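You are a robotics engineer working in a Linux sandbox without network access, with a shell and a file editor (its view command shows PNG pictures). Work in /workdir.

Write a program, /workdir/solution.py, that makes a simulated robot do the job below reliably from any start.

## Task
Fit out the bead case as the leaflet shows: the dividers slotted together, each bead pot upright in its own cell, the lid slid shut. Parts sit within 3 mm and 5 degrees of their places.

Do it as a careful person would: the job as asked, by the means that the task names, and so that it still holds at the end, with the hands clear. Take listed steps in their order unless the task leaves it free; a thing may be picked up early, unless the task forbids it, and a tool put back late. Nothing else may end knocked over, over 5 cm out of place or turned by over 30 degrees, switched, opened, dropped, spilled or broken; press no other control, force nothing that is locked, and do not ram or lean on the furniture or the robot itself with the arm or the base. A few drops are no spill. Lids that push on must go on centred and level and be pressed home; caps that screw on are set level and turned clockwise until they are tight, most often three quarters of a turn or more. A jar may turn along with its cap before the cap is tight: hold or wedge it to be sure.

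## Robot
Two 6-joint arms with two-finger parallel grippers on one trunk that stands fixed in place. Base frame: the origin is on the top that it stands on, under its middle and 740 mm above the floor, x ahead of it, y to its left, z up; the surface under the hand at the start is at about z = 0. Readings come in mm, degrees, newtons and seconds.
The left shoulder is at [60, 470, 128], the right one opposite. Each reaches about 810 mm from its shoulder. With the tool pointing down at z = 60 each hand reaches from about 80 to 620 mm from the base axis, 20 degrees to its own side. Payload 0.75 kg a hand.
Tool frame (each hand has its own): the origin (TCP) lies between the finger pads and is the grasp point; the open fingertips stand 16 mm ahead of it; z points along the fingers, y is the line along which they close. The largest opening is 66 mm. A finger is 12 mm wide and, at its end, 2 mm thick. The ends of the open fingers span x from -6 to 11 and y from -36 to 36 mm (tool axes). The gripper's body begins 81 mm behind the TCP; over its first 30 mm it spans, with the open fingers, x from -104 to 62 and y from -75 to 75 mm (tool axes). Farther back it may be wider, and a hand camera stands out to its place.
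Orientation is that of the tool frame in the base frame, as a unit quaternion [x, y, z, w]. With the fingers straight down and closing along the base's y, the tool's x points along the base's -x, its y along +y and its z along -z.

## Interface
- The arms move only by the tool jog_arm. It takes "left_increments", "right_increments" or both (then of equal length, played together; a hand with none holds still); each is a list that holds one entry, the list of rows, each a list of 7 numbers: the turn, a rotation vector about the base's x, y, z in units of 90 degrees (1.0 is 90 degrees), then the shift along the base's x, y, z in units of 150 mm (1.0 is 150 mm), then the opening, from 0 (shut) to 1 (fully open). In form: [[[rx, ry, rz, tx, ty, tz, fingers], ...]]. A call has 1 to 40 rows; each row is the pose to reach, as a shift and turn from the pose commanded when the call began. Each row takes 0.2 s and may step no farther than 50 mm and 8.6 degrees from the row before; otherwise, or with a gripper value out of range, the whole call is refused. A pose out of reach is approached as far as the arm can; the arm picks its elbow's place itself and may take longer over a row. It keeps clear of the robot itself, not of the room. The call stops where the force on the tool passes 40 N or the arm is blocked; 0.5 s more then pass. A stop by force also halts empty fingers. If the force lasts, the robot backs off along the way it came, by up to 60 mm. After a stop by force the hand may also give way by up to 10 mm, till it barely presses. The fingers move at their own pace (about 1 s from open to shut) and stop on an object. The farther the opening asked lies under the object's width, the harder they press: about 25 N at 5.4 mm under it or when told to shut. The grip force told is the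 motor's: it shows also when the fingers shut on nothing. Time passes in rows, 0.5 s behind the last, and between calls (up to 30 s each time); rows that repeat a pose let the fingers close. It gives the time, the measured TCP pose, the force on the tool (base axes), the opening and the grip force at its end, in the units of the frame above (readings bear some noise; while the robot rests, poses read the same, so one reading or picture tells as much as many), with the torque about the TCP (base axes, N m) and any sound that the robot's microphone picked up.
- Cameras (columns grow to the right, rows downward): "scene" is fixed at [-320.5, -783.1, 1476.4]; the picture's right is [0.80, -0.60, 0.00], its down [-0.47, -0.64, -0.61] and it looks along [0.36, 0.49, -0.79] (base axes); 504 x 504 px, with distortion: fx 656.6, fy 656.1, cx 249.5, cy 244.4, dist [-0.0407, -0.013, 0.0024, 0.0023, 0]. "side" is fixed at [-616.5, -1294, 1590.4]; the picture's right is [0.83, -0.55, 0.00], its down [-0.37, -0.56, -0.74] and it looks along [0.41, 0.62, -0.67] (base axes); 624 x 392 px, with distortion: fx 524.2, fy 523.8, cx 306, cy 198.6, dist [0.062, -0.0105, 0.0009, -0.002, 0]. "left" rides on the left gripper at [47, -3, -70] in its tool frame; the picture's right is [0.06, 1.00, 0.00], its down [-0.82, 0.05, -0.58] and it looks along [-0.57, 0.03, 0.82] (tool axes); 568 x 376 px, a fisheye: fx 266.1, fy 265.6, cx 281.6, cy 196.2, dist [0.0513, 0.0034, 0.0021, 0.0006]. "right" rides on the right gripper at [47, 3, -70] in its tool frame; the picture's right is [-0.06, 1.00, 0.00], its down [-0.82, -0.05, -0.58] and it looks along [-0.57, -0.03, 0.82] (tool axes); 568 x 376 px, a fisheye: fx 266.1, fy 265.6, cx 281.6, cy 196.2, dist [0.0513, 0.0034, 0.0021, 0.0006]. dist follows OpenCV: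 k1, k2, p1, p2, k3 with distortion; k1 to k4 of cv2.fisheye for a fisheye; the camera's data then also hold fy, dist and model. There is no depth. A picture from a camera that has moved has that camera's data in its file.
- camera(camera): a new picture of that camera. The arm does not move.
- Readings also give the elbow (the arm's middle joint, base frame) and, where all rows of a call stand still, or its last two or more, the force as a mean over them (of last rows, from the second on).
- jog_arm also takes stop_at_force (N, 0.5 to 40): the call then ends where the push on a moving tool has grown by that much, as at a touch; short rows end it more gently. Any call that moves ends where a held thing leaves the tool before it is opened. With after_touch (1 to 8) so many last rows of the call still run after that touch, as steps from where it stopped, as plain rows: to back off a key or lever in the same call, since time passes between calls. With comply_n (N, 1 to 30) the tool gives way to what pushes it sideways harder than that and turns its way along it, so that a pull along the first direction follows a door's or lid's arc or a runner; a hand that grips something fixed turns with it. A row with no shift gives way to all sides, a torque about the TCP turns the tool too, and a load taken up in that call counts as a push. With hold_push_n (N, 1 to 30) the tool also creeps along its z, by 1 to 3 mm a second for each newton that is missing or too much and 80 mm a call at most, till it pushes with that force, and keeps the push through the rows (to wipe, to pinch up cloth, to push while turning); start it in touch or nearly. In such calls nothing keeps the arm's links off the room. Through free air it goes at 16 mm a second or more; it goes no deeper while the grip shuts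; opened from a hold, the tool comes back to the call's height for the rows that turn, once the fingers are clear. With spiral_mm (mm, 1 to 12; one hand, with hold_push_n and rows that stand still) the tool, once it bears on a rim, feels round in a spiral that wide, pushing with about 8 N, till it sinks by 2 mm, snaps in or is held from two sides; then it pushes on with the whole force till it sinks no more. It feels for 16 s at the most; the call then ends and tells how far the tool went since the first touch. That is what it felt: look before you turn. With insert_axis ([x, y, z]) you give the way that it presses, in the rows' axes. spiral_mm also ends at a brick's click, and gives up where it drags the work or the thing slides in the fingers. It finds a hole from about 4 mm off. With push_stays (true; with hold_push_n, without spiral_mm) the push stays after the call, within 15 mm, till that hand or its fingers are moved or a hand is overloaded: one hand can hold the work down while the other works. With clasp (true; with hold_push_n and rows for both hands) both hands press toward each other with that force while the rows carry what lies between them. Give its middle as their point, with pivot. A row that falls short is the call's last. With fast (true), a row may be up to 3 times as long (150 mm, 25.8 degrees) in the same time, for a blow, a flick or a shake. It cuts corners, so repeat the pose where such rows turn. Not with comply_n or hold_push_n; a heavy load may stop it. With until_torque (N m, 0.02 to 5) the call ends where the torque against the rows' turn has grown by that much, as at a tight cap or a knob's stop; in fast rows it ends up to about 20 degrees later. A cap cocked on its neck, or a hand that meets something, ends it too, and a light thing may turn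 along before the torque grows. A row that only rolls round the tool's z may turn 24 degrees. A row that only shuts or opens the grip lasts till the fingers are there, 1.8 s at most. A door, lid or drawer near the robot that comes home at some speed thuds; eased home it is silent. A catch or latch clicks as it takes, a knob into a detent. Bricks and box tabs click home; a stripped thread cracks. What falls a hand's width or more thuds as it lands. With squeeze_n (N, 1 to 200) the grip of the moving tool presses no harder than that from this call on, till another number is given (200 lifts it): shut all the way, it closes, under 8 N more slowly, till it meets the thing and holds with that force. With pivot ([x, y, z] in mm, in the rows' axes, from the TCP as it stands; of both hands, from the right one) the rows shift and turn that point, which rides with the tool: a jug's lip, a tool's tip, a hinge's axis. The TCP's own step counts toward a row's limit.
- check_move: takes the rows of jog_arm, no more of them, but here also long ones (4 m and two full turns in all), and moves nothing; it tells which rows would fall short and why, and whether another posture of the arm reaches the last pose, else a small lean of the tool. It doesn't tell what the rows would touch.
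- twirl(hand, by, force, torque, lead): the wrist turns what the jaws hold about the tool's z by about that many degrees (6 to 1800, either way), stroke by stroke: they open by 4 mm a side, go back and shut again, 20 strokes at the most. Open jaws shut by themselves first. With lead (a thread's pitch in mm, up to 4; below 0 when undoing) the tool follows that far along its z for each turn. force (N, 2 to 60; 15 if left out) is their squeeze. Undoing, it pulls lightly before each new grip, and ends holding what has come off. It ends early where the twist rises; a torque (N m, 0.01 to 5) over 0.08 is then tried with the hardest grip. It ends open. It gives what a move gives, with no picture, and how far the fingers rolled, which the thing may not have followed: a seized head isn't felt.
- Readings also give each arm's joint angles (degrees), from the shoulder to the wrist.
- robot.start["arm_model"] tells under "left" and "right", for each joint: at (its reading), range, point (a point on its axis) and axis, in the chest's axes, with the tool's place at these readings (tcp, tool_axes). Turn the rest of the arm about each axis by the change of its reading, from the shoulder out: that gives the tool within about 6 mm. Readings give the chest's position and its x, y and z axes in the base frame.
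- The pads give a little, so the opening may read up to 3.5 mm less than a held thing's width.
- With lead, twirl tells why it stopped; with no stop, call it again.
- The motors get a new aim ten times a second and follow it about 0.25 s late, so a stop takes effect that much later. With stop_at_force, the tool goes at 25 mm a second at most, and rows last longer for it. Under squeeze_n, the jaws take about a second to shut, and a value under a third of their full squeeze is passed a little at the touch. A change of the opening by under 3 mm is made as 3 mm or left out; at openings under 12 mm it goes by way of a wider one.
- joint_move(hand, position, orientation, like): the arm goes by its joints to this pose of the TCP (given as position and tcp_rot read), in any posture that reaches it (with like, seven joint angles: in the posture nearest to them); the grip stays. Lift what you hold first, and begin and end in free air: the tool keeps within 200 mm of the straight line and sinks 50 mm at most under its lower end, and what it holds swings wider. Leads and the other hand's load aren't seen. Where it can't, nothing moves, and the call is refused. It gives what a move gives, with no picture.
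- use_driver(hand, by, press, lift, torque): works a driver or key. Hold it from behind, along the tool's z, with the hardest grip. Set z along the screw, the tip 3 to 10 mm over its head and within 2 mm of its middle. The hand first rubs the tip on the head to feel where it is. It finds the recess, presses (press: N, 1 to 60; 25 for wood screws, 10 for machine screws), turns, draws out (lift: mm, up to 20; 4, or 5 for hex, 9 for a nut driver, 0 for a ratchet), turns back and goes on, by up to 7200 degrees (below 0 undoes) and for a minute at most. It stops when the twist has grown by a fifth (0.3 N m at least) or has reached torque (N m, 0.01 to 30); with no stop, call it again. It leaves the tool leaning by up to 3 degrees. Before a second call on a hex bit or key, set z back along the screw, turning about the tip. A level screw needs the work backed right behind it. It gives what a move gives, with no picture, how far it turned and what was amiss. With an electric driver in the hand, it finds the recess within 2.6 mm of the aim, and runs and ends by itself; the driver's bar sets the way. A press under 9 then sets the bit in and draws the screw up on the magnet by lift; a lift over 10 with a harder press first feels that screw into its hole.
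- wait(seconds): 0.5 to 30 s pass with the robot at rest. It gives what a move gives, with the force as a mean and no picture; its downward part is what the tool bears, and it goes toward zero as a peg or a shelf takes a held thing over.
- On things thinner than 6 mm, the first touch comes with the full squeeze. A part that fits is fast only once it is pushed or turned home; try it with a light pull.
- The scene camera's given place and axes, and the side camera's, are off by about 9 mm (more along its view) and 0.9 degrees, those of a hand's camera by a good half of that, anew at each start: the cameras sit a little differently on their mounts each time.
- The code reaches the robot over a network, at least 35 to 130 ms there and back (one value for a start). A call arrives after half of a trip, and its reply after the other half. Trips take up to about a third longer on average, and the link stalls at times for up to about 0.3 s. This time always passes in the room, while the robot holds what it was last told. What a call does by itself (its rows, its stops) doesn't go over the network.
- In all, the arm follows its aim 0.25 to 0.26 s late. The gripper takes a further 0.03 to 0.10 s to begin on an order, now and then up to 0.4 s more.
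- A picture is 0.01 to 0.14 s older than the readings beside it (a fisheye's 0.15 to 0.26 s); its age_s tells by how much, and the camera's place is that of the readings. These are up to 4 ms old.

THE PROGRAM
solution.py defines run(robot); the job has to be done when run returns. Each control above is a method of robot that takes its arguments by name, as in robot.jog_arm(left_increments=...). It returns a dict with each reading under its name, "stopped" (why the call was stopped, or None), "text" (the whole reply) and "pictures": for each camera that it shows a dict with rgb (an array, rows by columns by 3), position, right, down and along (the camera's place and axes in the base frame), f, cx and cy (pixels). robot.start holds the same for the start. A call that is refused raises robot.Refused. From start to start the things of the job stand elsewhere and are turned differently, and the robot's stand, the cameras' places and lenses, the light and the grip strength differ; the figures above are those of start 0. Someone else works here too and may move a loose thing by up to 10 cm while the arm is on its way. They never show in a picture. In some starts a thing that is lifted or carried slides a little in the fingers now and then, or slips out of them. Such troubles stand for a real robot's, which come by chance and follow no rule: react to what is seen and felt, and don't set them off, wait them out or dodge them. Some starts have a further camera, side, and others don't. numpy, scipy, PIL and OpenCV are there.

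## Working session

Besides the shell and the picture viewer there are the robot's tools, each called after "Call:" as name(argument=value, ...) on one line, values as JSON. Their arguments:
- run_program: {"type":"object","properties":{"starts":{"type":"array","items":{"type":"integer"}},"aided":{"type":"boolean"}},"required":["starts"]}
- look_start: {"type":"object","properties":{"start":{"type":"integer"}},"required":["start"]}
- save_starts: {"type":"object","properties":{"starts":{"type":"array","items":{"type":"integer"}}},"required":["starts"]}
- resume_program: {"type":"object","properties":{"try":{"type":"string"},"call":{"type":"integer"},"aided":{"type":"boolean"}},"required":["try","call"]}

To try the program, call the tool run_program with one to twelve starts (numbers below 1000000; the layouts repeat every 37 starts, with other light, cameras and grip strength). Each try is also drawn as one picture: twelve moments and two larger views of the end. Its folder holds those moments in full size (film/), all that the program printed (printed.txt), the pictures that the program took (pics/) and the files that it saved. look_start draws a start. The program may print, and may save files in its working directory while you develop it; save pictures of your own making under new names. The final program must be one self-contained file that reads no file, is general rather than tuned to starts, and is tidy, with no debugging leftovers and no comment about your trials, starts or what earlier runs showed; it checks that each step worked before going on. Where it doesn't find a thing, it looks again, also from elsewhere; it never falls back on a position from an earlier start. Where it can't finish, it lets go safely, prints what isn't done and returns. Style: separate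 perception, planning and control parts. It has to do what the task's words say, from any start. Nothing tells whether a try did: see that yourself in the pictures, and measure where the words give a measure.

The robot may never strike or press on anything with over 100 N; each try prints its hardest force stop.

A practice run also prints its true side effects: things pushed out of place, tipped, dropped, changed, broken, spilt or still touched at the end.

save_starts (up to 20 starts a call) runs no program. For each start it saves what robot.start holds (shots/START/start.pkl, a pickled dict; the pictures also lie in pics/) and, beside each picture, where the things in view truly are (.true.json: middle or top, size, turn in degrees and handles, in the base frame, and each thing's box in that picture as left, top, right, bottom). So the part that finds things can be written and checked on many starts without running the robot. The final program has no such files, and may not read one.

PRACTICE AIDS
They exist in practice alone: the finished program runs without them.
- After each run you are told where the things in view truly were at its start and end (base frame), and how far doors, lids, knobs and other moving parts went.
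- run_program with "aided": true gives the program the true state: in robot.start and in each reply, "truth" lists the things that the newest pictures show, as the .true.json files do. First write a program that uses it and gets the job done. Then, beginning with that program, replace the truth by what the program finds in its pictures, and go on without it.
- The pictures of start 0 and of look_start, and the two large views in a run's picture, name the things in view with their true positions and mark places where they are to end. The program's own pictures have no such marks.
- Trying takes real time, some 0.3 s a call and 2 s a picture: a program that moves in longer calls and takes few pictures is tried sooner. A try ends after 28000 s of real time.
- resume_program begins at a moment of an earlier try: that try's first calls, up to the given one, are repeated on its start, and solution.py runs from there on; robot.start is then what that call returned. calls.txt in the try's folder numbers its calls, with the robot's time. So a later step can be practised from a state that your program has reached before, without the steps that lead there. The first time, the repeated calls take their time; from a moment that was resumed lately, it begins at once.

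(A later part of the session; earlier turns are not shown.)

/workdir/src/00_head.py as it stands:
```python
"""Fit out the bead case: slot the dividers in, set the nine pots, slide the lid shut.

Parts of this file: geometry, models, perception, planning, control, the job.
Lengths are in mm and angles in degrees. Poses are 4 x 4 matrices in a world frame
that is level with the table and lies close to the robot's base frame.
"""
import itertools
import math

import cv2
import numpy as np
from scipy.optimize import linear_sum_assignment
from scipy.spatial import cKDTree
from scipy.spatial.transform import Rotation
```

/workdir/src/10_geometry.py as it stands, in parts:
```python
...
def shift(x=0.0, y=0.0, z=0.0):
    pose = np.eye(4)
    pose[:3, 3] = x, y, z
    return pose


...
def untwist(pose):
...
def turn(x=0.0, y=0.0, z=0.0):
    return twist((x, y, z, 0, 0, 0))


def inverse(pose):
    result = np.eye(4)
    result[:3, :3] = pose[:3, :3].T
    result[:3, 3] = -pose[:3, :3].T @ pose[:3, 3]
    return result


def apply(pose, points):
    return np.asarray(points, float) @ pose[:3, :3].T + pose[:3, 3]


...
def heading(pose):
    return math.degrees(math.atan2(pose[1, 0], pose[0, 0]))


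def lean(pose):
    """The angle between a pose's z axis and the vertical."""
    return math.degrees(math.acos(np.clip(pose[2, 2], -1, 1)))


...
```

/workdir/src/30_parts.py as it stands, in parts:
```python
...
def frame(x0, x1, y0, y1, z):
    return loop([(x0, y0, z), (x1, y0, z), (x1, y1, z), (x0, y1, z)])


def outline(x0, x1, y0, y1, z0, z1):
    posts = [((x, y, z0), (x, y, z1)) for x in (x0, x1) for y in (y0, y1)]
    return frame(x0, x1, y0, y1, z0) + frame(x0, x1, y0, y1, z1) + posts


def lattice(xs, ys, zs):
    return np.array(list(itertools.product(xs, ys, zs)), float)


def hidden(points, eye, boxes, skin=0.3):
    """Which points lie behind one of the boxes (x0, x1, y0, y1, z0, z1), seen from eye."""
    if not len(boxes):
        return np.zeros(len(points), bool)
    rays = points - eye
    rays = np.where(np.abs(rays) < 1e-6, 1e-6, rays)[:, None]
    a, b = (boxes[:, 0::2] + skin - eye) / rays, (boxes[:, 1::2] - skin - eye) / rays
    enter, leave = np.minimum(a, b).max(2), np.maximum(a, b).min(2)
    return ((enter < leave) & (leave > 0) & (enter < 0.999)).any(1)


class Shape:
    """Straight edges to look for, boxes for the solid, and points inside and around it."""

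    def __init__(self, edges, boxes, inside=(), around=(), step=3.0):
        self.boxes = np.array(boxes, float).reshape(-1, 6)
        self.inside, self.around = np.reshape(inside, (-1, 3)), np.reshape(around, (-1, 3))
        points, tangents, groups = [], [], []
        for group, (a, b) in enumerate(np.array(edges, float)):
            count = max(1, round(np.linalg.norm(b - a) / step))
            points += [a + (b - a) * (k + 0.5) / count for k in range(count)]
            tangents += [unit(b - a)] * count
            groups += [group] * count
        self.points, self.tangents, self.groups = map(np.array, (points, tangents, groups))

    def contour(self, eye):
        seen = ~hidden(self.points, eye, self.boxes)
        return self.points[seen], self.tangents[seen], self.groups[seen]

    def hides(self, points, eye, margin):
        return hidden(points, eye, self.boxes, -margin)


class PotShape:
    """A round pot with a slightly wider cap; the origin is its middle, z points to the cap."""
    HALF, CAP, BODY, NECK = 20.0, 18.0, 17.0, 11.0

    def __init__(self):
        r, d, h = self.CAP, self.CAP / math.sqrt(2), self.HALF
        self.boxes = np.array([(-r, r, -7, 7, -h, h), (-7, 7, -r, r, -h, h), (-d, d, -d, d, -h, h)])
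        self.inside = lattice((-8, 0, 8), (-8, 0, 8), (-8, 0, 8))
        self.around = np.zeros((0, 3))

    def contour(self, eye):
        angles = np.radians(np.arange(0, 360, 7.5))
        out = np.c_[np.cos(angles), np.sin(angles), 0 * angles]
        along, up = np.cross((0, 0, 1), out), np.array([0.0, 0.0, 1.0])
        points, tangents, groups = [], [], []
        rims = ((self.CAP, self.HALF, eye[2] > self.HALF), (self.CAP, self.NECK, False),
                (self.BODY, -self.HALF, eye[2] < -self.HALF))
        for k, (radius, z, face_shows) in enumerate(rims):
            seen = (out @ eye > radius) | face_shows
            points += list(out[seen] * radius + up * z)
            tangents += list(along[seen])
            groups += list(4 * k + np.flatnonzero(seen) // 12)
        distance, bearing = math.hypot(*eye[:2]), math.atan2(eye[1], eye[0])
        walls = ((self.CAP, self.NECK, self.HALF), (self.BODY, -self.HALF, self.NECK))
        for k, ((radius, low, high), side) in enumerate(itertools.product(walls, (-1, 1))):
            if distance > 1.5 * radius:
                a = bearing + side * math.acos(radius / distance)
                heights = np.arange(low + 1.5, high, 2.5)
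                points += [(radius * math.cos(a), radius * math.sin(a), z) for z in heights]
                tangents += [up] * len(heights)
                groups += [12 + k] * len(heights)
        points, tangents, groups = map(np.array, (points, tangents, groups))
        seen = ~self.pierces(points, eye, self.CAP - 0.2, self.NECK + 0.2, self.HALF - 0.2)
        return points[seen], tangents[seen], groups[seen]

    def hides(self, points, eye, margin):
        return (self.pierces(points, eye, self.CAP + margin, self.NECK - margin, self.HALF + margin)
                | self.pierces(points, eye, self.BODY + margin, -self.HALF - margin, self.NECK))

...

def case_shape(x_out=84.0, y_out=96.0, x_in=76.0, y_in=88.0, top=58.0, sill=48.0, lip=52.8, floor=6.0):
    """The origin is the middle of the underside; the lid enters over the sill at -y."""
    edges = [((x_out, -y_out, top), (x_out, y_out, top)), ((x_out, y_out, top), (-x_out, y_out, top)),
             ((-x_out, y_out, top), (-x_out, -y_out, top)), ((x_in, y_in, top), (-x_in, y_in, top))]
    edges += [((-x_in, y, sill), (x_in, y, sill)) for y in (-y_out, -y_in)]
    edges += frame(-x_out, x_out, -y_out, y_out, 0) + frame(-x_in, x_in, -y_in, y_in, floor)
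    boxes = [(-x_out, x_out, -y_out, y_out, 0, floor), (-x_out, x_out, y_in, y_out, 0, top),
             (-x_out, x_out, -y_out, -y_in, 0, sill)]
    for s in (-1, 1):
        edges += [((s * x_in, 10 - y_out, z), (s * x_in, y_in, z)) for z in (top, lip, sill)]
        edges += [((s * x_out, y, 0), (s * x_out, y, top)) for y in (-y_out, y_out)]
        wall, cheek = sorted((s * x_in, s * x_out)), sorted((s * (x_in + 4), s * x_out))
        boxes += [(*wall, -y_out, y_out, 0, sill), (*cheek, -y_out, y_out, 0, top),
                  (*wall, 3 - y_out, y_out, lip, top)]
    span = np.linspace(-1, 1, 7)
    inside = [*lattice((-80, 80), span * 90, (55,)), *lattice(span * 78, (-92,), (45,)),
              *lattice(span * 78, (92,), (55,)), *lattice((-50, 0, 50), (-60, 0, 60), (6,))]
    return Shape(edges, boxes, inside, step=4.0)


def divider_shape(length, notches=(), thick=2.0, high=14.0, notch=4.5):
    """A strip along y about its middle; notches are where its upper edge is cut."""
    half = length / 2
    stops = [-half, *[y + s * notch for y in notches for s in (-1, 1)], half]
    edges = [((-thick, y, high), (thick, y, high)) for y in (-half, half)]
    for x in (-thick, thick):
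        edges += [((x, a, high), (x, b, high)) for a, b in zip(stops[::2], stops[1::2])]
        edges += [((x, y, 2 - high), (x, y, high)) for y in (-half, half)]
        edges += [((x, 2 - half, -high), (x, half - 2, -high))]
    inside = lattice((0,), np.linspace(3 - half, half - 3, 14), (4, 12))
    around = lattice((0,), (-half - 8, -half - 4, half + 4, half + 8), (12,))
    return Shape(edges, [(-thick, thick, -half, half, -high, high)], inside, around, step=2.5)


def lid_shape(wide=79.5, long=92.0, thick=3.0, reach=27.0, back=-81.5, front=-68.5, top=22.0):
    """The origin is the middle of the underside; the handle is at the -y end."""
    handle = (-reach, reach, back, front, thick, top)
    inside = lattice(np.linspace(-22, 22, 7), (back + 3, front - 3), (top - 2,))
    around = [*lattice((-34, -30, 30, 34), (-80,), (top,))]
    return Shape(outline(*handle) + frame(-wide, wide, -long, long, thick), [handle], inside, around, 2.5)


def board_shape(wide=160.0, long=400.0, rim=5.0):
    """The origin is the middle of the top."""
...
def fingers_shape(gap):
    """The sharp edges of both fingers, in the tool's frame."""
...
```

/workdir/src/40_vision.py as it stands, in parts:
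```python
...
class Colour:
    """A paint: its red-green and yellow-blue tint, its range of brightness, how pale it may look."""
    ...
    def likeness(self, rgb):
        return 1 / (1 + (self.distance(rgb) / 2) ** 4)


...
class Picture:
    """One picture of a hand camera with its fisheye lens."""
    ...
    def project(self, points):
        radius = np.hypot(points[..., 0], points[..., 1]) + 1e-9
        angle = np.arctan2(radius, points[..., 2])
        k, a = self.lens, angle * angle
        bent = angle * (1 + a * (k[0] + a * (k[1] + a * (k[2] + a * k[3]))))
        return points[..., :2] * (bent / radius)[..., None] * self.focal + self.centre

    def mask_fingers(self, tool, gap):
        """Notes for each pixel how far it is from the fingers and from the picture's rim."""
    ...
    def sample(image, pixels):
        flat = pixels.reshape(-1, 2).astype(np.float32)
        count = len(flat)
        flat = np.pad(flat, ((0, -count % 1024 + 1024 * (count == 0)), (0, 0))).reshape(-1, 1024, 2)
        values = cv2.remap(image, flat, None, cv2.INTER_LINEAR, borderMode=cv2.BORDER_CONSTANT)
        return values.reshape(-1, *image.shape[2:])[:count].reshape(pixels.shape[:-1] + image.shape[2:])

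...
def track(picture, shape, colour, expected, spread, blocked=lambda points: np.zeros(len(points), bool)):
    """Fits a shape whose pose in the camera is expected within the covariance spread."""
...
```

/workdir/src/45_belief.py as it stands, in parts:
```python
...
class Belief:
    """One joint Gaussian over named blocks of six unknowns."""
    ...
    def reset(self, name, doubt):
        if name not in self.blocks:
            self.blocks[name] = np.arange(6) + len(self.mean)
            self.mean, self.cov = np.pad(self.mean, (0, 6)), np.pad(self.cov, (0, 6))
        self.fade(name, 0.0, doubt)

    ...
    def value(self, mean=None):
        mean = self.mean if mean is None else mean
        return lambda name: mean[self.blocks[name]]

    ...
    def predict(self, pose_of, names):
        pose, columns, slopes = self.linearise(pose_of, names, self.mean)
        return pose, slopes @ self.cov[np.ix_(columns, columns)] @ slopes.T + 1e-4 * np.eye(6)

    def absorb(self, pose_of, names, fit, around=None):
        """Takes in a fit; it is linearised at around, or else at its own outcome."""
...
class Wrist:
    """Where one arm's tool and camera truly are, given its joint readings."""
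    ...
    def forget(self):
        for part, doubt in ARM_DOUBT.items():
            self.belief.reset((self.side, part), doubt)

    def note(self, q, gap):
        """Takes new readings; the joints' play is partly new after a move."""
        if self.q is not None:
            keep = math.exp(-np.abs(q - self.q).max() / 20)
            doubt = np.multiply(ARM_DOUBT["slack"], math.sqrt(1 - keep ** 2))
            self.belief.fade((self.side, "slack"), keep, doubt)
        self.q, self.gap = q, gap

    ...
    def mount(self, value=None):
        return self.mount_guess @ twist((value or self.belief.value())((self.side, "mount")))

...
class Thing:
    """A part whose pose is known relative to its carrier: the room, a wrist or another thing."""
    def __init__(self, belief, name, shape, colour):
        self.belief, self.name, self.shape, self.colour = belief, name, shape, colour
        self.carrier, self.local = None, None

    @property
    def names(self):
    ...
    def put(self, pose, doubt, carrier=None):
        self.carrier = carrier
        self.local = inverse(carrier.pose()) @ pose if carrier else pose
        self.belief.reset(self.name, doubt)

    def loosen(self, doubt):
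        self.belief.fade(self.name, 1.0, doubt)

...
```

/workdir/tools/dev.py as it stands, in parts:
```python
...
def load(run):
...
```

View /workdir/view/b.png

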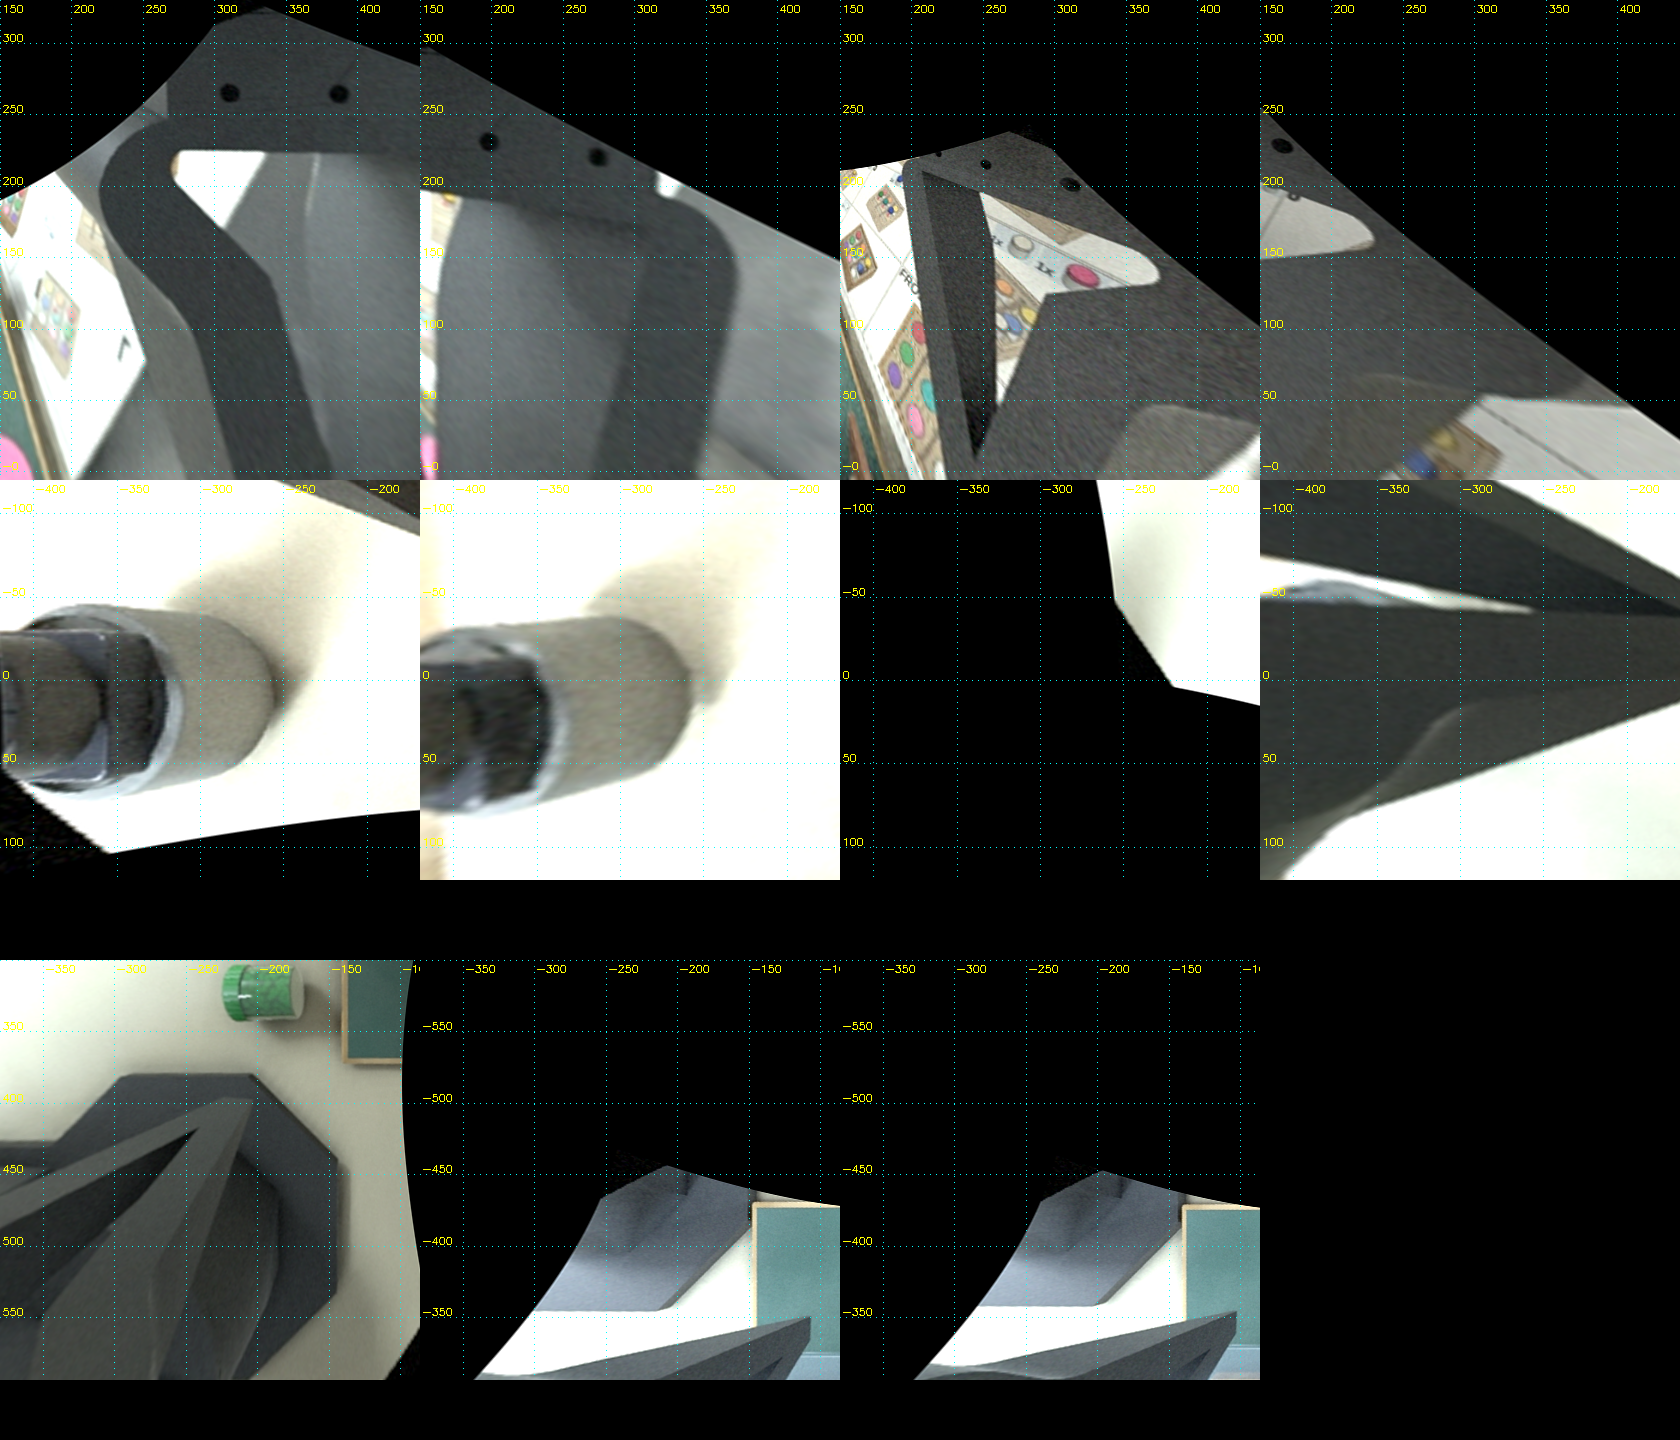

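```bash
cd /workdir
python3 - <<'E'
s=open('src/30_parts.py').read()
s=s.replace("HALF, CAP, BODY, NECK = 20.0, 18.0, 17.0, 11.0","HALF, CAP, BODY, NECK = 19.7, 17.8, 16.5, 10.2")
s=s.replace("""        r, d, h = self.CAP, self.CAP / math.sqrt(2), self.HALF
        self.boxes = np.array([(-r, r, -7, 7, -h, h), (-7, 7, -r, r, -h, h), (-d, d, -d, d, -h, h)])
        self.inside = lattice((-8, 0, 8), (-8, 0, 8), (-8, 0, 8))
        self.around = np.zeros((0, 3))
""","""        self.solid, self.rounding = np.array([(-18, 18, -18, 18, -20, 20)], float), 18.0
        self.inside = lattice((-8, 0, 8), (-8, 0, 8), (0, 10))
        self.around = 38 * circle(16)
        self.skin = np.concatenate([18 * circle(12) + (0, 0, z) for z in (-20, 0, 20)])
""")
s=s.replace("""        angles = np.radians(np.arange(0, 360, 7.5))
        out = np.c_[np.cos(angles), np.sin(angles), 0 * angles]
""","""        out = circle(48)
""")
s=s.replace('''def hidden(points''','''def circle(count):
    angles = np.arange(count) * 2 * math.pi / count
    return np.c_[np.cos(angles), np.sin(angles), 0 * angles]


def hidden(points''')
s=s.replace('''    """Straight edges to look for, boxes for the solid, and points inside and around it."""

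    def __init__(self, edges, boxes, inside=(), around=(), step=3.0):
        self.boxes = np.array(boxes, float).reshape(-1, 6)
''','''    """Straight edges to look for, opaque and clear boxes, and points inside and around it."""

    def __init__(self, edges, boxes, inside=(), around=(), step=3.0, clear=()):
        self.boxes = np.array(boxes, float).reshape(-1, 6)
        self.solid, self.rounding = np.array([*boxes, *clear], float).reshape(-1, 6), 0.0
''')
s=s.replace("for group, (a, b) in enumerate(np.array(edges, float)):","for group, (a, b) in enumerate(np.reshape(edges, (-1, 2, 3))):")
s=s.replace("""map(np.array, (points, tangents, groups))

    def contour(self, eye):
        seen =""","""map(np.array, (points, tangents, groups))
        self.skin = self.points[::4]

    def contour(self, eye):
        seen =""")
s=s.replace("floor=6.0","floor=5.2")
s=s.replace("lid_shape(wide=79.5, long=92.0, thick=3.0, reach=27.0, back=-81.5, front=-68.5, top=22.0)","lid_shape(wide=79.4, long=92.0, thick=3.2, reach=27.0, back=-81.6, front=-68.4, top=22.3)")
s=s.replace("""    around = [*lattice((-34, -30, 30, 34), (-80,), (top,))]
    return Shape(outline(*handle) + frame(-wide, wide, -long, long, thick), [handle], inside, around, 2.5)""","""    around = [*lattice((-38, -33, 33, 38), (-75,), (top - 2,)), *lattice((-20, 0, 20), (-100, -45), (top - 2,))]
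    return Shape(outline(*handle) + frame(-wide, wide, -long, long, thick), [handle], inside, around, 2.5,
                 [(-wide, wide, -long, long, 0, thick)])""")
s=s.replace("""    around = lattice((0,), (-half - 8, -half - 4, half + 4, half + 8), (12,))
""","""    around = [*lattice((0,), (-half - 12, -half - 6, half + 6, half + 12), (12,)),
              *lattice((-14, 14), (-half / 2, half / 2), (12,))]
""")
s+='''

def hand_boxes(gap):
    """Boxes that hold the fingers, the gripper's body and its camera, in the tool's frame."""
    boxes = [(-45, 24, -75, 75, -125, -81), (24, 62, -24, 24, -111, -58), (-108, -45, -28, 28, -150, -100),
             (-28, 28, -42, 42, -215, -125)]
    for s in (-1, 1):
        for low, high, thick, x0, x1 in ((6, 16, 6, -6, 9.5), (-8, 6, 12.5, -11, 12.5),
                                         (-26, -8, 21, -18, 17), (-81, -26, 48, -38, 20)):
            boxes.append((x0, x1, *sorted((s * gap / 2, s * (gap / 2 + thick))), low, high))
    return np.array(boxes, float)
'''
open('src/30_parts.py','w').write(s)
E
cat > src/50_world.py <<'E'
# ======================================================================================
# Perception: finding the things of the job
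# ======================================================================================

SIDES = ("left", "right")
BOARD_TOP, CASE_FLOOR = 12.0, 5.2
WOOD_RGB = np.array([162.0, 138.0, 103.0])
WOOD, GREEN_MAT = Colour(0.062, 0.12, 25, 255, 0.75), Colour(-0.09, -0.016, 15, 100, 0.6)
PALE_WOOD, DARK_WOOD = Colour(0.02, 0.067, 60, 255, 0.8), Colour(0.07, 0.075, 0, 95, 0.5)
POT_COLOURS = {"red": Colour(0.38, 0.17, 20, 255, 0.45), "orange": Colour(0.235, 0.255, 30, 255, 0.5),
               "yellow": Colour(0.07, 0.32, 40, 255, 0.45), "green": Colour(-0.28, 0.08, 25, 255, 0.35),
               "teal": Colour(-0.26, -0.13, 30, 255, 0.38), "blue": Colour(-0.075, -0.31, 25, 255, 0.4),
               "purple": Colour(0.115, -0.22, 25, 255, 0.45), "pink": Colour(0.205, 0.015, 50, 255, 0.5),
               "white": Colour(-0.006, 0.002, 85, 255)}
CASE_RIM = np.array([*lattice((-80, 80), np.linspace(-80, 80, 9), (58,)), *lattice(np.linspace(-70, 70, 9), (92,), (58,))])


def level_doubt(across, about):
    """The doubt about a thing that stands on a level top."""
    return np.array([0.05, 0.05, about, across, across, 0.1])


def lying_doubt(across, about):
    """The doubt about a pot on its side; its own x axis points down."""
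    return np.array([about, 1.0, 0.1, 0.3, across, across])


class View:
    """A hand camera's picture together with the arms' readings at that moment."""

    def __init__(self, world, side, data):
        self.side, self.data, self.wrist = side, data, world.wrists[side]
        self.q, self.gap = self.wrist.q, self.wrist.gap
        self.other = world.wrists[world.other(side)]
        self.other_q, self.other_gap = self.other.q, self.other.gap
        self.develop(world.gains[side])

    def develop(self, gains):
        self.gains, self.picture = gains, Picture(self.data, gains)
        self.picture.mask_fingers(inverse(self.wrist.mount()), self.gap)

    def camera(self, value=None):
        return self.wrist.camera(value, self.q)


class World:
    """Everything that the program knows of the room, learnt from the hand cameras."""

    def __init__(self, arms):
        self.belief = Belief()
        self.wrists = {side: Wrist(self.belief, side, arms[side]) for side in SIDES}
        self.gains, self.casts = {side: np.ones(3) for side in SIDES}, {side: [] for side in SIDES}
        self.case = Thing(self.belief, "case", case_shape(), WOOD)
        self.board = Thing(self.belief, "board", board_shape(), GREEN_MAT)
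        self.lid = Thing(self.belief, "lid", lid_shape(), DARK_WOOD)
        self.long = [Thing(self.belief, f"long divider {k}", divider_shape(174.6, (-30, 30)), PALE_WOOD) for k in (1, 2)]
        self.short = [Thing(self.belief, f"short divider {k}", divider_shape(150.4), DARK_WOOD) for k in (1, 2)]
        self.pots = {name: Thing(self.belief, f"{name} pot", PotShape(), colour) for name, colour in POT_COLOURS.items()}

    @staticmethod
    def other(side):
        return SIDES[side == "left"]

    @property
    def things(self):
        """The loose things whose places are known."""
        every = [self.case, self.lid, *self.long, *self.short, *self.pots.values()]
        return [thing for thing in every if thing.local is not None]

    def screen(self, view, thing):
        """A test for points, in the camera's frame, that the other arm or another thing hides."""
        camera = view.camera()
        frames = [(inverse(other.pose()) @ camera, other.shape) for other in self.things if other is not thing]
        frames.append((inverse(view.other.pose(q=view.other_q)) @ camera, Shape([], hand_boxes(view.other_gap))))

        def blocked(points):
            result = np.zeros(len(points), bool)
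            for relation, shape in frames:
                result |= shape.hides(apply(relation, points), relation[:3, 3], 0.4)
            return result
        return blocked

    @staticmethod
    def relation(view, thing):
        """A thing's pose in a camera as a function of the unknowns, and the blocks it uses."""
        names = list(dict.fromkeys([*view.wrist.names, (view.side, "mount"), *thing.names]))
        return (lambda value: inverse(view.camera(value)) @ thing.pose(value)), names

    def see(self, view, thing, roam=None, enough=0.5):
        """Fits a thing that may have moved by roam. Gives the fit's quality, None if out of view."""
        pose_of, names = self.relation(view, thing)
        expected, spread = self.belief.predict(pose_of, names)
        search = functools.partial(track, view.picture, thing.shape, thing.colour, expected, blocked=self.screen(view, thing))
        fit, moved = search(1.5 * spread), False
        if fit is None:
            return None
        if roam is not None and fit.quality < 0.75:
            wider = search(1.5 * spread + np.diag(np.square(roam)))
            if wider and wider.count > 0.6 * fit.count and wider.quality > fit.quality + 0.08:
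                fit, moved = wider, True
        if fit.count < thing.shape.least:
            return None
        if fit.quality >= enough:
            if moved:
                thing.loosen(roam)
            self.belief.absorb(pose_of, names, fit)
        return fit.quality

    def see_fingers(self, view):
        """Learns how the camera sits on the hand from the fingers in its picture."""
        pose_of, names = (lambda value: inverse(view.wrist.mount(value))), [(view.side, "mount")]
        fit = track(Picture(view.data), fingers_shape(view.gap), WOOD, *self.belief.predict(pose_of, names))
        if fit is None or fit.quality < 0.5:
            return False
        self.belief.absorb(pose_of, names, fit)
        view.develop(view.gains)
        return True

    def balance(self, view):
        """Learns a camera's colour cast from the case's rim."""
        pixels = view.picture.project(apply(inverse(view.camera()) @ self.case.pose(), CASE_RIM))
        colours = Picture.sample(view.picture.rgb, pixels[Picture.sample(view.picture.room, pixels) > 3]) / view.gains
        if len(colours) > 8 and np.median(colours, 0).max() < 240:
            gains = WOOD_RGB / np.median(colours, 0)
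            self.casts[view.side].append(gains / gains.mean())
            self.gains[view.side] = np.median(self.casts[view.side], 0)

    def recalibrate(self, views):
        """Fits all views anew and learns the arms' errors again, linearised at what is known now."""
        facts = []
        for view in views:
            view.develop(self.gains[view.side])
            own = (lambda value, wrist=view.wrist: inverse(wrist.mount(value))), [(view.side, "mount")]
            if view.gap > 60 and sum(names == own[1] for _, _, names, _ in facts) < 3:
                facts.append((view, *own, track(Picture(view.data), fingers_shape(view.gap), WOOD, own[0](self.belief.value()), np.eye(6))))
            for thing in (self.case, self.board):
                pose_of, names = self.relation(view, thing)
                spread = np.diag([0.7, 0.7, 0.7, 12, 12, 12]) * (1 if thing is self.case else 0.25)
                facts.append((view, pose_of, names, track(view.picture, thing.shape, thing.colour, pose_of(self.belief.value()),
                                                          spread, self.screen(view, thing))))
        now = [(wrist, wrist.q, wrist.gap) for wrist in self.wrists.values()]
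        for _ in range(2):
            around = self.belief.mean.copy()
            for wrist in self.wrists.values():
                wrist.forget()
            for thing in (self.case, self.board):
                self.belief.reset(thing.name, level_doubt(30, 10))
            for view, pose_of, names, fit in facts:
                view.wrist.note(view.q, view.gap)
                if fit is not None and fit.quality > 0.58 and fit.count > 60:
                    self.belief.absorb(pose_of, names, fit, around)
            for wrist, q, gap in now:
                wrist.note(q, gap)

    def sweep(self, views, thing, region, height, yaws, step=3.0, most=4):
        """The level poses in a region (x0, x1, y0, y1) that best suit a thing's colour."""
        xs, ys = np.arange(region[0], region[1], step), np.arange(region[2], region[3], step)
        inside, around = thing.shape.inside, thing.shape.around
        points = np.r_[inside, around]
        weights = np.r_[np.full(len(inside), 1 / len(inside)), np.full(len(around), -0.7 / max(len(around), 1))]
        rim = math.ceil(np.hypot(*points[:, :2].T).max() / step) + 1
        grid_x, grid_y = (v[0] + step * np.arange(-rim, len(v) + rim) for v in (xs, ys))
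        scores = np.zeros((len(yaws), len(xs), len(ys)))
        for z in np.unique(points[:, 2]):
            plane = np.stack([*np.meshgrid(grid_x, grid_y, indexing="ij"), np.full((len(grid_x), len(grid_y)), height + z)], 2)
            total, count = np.zeros(plane.shape[:2]), np.full(plane.shape[:2], 0.3)
            for view in views:
                in_view = apply(inverse(view.camera()), plane)
                pixels = view.picture.project(in_view)
                seen = (Picture.sample(view.picture.room, pixels) > 1) & (in_view[..., 2] > 20)
                seen[seen] = ~self.screen(view, thing)(in_view[seen])
                weight = np.minimum(1, (300 / np.linalg.norm(in_view[seen], axis=1)) ** 3)
                total[seen] += weight * thing.colour.likeness(Picture.sample(view.picture.rgb, pixels[seen]))
                count[seen] += weight
            layer = (total + 0.3 * 0.2) / count - 0.2
            for k, yaw in enumerate(yaws):
                chosen = points[:, 2] == z
                cells = np.rint(apply(turn(z=yaw), points[chosen])[:, :2] / step).astype(int) + rim
                for (i, j), weight in zip(cells, weights[chosen]):
                    scores[k] += weight * layer[i:i + len(xs), j:j + len(ys)]
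        poses = []
        for _ in range(most):
            k, i, j = np.unravel_index(np.argmax(scores), scores.shape)
            if scores[k, i, j] < 0.08:
                break
            poses.append(shift(xs[i], ys[j], height) @ turn(z=yaws[k]))
            scores[:, np.hypot(xs[:, None] - xs[i], ys - ys[j]) < 22] = -1
        return poses

    def adopt(self, thing, guesses, views, enough=0.5, looks=3):
        """Tries guesses (pose, doubt) in the nearest views and keeps the best; gives its quality."""
        before, best, best_quality = (thing.local, thing.carrier), None, enough
        self.belief.blocks.get(thing.name) is None and self.belief.reset(thing.name, np.ones(6))
        saved = self.belief.mean, self.belief.cov
        for pose, doubt in guesses:
            self.belief.mean, self.belief.cov = saved[0].copy(), saved[1].copy()
            thing.put(pose, doubt)
            middle, qualities = apply(pose, thing.shape.inside.mean(0)), []
            for view in sorted(views, key=lambda view: np.linalg.norm(view.camera()[:3, 3] - middle)):
                quality = self.see(view, thing, enough=0.35)
                qualities += [] if quality is None else [quality]
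                if len(qualities) == looks or (qualities and max(qualities) < 0.3 and len(qualities) > 1):
                    break
            quality = np.mean(qualities) - 0.05 / len(qualities) if qualities else 0
            if quality > best_quality:
                best, best_quality = (pose, self.belief.mean, self.belief.cov), quality
        if best is None:
            (thing.local, thing.carrier), (self.belief.mean, self.belief.cov) = before, saved
            return 0.0
        thing.local, self.belief.mean, self.belief.cov = best
        return best_quality

    def ground(self, point):
        """The height of what lies under a point: the case's floor, the board or the table."""
        for thing, half, height in ((self.case, (76, 88), BOARD_TOP + CASE_FLOOR), (self.board, (160, 400), BOARD_TOP)):
            if (np.abs(apply(inverse(thing.pose()), point)[:2]) < half).all():
                return height
        return 0.0

    def pot_guesses(self, point, across=5.0):
        """A pot near a point may stand or lie."""
        place = shift(point[0], point[1], self.ground(point))
        guesses = [(place @ shift(z=20), level_doubt(across, 0.1))]
        return guesses + [(place @ shift(z=17.7) @ turn(z=yaw) @ turn(y=90), lying_doubt(across, 18)) for yaw in range(0, 360, 45)]
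E
python3 - <<'E'
s=open('/workdir/src/00_head.py').read(); s=s.replace('import itertools','import functools\nimport itertools'); open('/workdir/src/00_head.py','w').write(s)
s=open('/workdir/src/30_parts.py').read()
s=s.replace("        self.skin = self.points[::4]\n","        self.skin, self.least = self.points[::4], max(20, len(points) // 16)\n").replace("        self.around = 38 * circle(16)\n","        self.around, self.least = 38 * circle(16), 40\n")
open('/workdir/src/30_parts.py','w').write(s)
s=open('/workdir/src/45_belief.py').read()
s=s.replace("        self.carrier, self.local = None, None\n","        self.carrier, self.local = None, None\n        belief.reset(name, np.ones(6))\n"); open('/workdir/src/45_belief.py','w').write(s)
s=open('/workdir/src/50_world.py').read()
s=s.replace("        self.belief.blocks.get(thing.name) is None and self.belief.reset(thing.name, np.ones(6))\n",""); open('/workdir/src/50_world.py','w').write(s)
E
cat > tools/t_world.py <<'E'
exec(open('/workdir/tools/dev.py').read())
from multiprocessing import Pool
def build(run):
    start,arms,ps=load(run); w=World(arms); V=[]; out=[]; t0=time.time()
    for p in ps:
        for h in SIDES: w.wrists[h].note(p['q'][h],p['gap'][h])
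        v=View(w,p['side'],p['data']); v.tag=p['tag']; v.truth=p['truth']
        if p['call']==0: assert w.see_fingers(v); continue
        V.append(v)
        if p['tag']=='over' and w.case.local is None:
            c=w.sweep([v],w.case,(180,450,-250,300),12,range(-24,25,6),5.,2); q=w.adopt(w.case,[(x,level_doubt(15,5)) for x in c],[v],looks=1); out.append('case %.2f'%q); w.balance(v)
        elif p['tag'] in('over','cal'):
            q=w.see(v,w.case,enough=.58); out.append('%.2f'%q)
            if q>.58: w.balance(v)
    cal=[v for v in V if v.tag in('over','cal','rack','survey')]
    for v in V: v.develop(w.gains[v.side])
    c=w.case.pose(); b=w.sweep(cal,w.board,(c[0,3]-80,c[0,3]+80,c[1,3]-200,c[1,3]+200),12,heading(c)+np.arange(-6,7,2),5.,1); out.append('board %.2f'%w.adopt(w.board,[(x,level_doubt(6,1.5)) for x in b],cal,looks=6))
    w.recalibrate(cal); out.append('t%.0f'%(time.time()-t0))
    return start,w,V,cal,out
def one(run):
    start,w,V,cal,out=build(run); c=w.case.pose(); rel=lambda t:untwist(inverse(c)@t.pose())[2:]; t0=time.time()
    out.append('board'+str(rel(w.board))); x,y=c[:2,3]
    for t in w.long+w.short+[w.lid]:
        yaws=heading(c)+np.arange(-12,13,4); hgt=26 if t is not w.lid else 20
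        g=w.sweep(cal,t,(x-140,x+185,y-420,y+380),hgt,yaws); g=[p for p in g if all(np.linalg.norm(p[:2,3]-o.pose()[:2,3])>15 for o in w.things)]
        q=w.adopt(t,[(p,level_doubt(4,2.5)) for p in g],cal); out.append('\n  %s %.2f %s'%(t.name,q,rel(t) if q else None))
    out.append('t%.0f'%(time.time()-t0)); t0=time.time(); tr={t['name']:t for v in V[:-4] for t in v.truth}; cy=tr['wooden bead case']['centre'][1]
    for n,t in w.pots.items():
        g=w.sweep(cal,t,(60,x+260,y-200,y+560),24,[0],4.,3); q=w.adopt(t,[h for p in g for h in w.pot_guesses(p[:3,3])],cal,.35); T=tr[n+' bead pot']
        if q: p=inverse(c)@t.pose(); e=p[:3,3]+(305,cy,12)-T['centre']; out.append('\n  %s %.2f n%d err %s lean %.0f/%d ax %s%s'%(n,q,len(g),e,lean(p),T['tilt'],p[:2,2].round(1),' BAD' if np.abs(e).max()>4 or abs(lean(p)-T['tilt'])>20 else ''))
        else: out.append('\n  %s NOT FOUND n%d %s BAD'%(n,len(g),T))
    out.append('t%.0f'%(time.time()-t0)); print(run,*out,flush=True)
if __name__=='__main__': Pool(2).map(one,['runs/012_start%s'%s for s in sys.argv[1:]],1)
E
export OMP_NUM_THREADS=1; time python3 tools/t_world.py 2 34
```

```text
runs/012_start34 case 0.67 0.76 0.73 0.75 0.78 0.72 0.80 0.78 0.78 0.84 0.79 0.82 0.84 0.79 0.81 0.84 board 0.70 t22 board[  0.01  19.51 -29.62   0.12] 
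  long divider 1 0.74 [  -0.12   93.61 -245.14   14.02] 
  long divider 2 0.84 [  0.09 -83.96  -3.02  14.06] 
  short divider 1 0.61 [  -0.07  125.07 -244.45   13.98] 
  short divider 2 0.00 None 
  lid 0.65 [   0.    -48.96 -244.52    8.02] t51 
  red 0.69 n3 err [-0.53  0.71  0.08] lean 0/0 ax [-0. -0.] 
  orange 0.56 n3 err [-0.32  0.18 -0.35] lean 90/90 ax [0.1 1. ] 
  yellow 0.67 n3 err [-0.09 -0.09  0.09] lean 0/0 ax [-0. -0.] 
  green 0.44 n3 err [ 0.56 -0.47  0.06] lean 0/0 ax [-0. -0.] 
  teal 0.60 n3 err [ 0.32 -0.82 -0.38] lean 91/90 ax [0. 1.] 
  blue 0.63 n3 err [-0.6  -0.25  0.05] lean 0/0 ax [-0. -0.] 
  purple 0.54 n3 err [-0.06 -0.26 -0.05] lean 0/0 ax [ 0. -0.] 
  pink 0.76 n3 err [ 0.29 -1.06  0.07] lean 0/0 ax [ 0. -0.] 
  white 0.60 n3 err [ 1.07 -1.27 -0.27] lean 89/90 ax [1.  0.1] t168
runs/012_start2 case 0.76 0.77 0.76 0.74 0.78 0.74 0.80 0.78 0.60 0.72 0.76 0.72 0.72 0.75 0.79 0.71 board 0.75 t24 board[  0.01  19.64 -29.8    0.22] 
  long divider 1 0.84 [  -0.02   93.78 -244.44   14.02] 
  long divider 2 0.81 [   0.05   61.67 -244.16   14.06] 
  short divider 1 0.68 [   0.03  124.95 -243.99   14.  ] 
  short divider 2 0.65 [  -0.08  156.22 -243.9    13.94] 
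  lid 0.67 [  -0.01  -49.83 -243.99    8.13] t52 
  red 0.57 n3 err [-2.19  1.19  0.09] lean 0/0 ax [ 0. -0.] 
  orange 0.71 n3 err [-2.35  0.43  0.2 ] lean 0/0 ax [ 0. -0.] 
  yellow 0.75 n3 err [-1.97  0.56  0.07] lean 0/0 ax [ 0. -0.] 
  green 0.46 n3 err [-3.44  2.49  0.03] lean 91/90 ax [-1.  0.] 
  teal 0.47 n3 err [-2.56  2.79 -0.4 ] lean 89/90 ax [0. 1.] 
  blue 0.71 n3 err [-4.1   1.31  0.19] lean 0/0 ax [ 0. -0.] BAD 
  purple 0.58 n3 err [-2.75  1.87 -0.11] lean 0/0 ax [ 0. -0.] 
  pink 0.72 n3 err [-3.4   1.48  0.02] lean 0/0 ax [ 0. -0.] 
  white 0.71 n3 err [-3.52  1.61  0.02] lean 0/0 ax [ 0. -0.] t181
real	4m20.395s
user	7m41.146s
sys	0m8.585s
```

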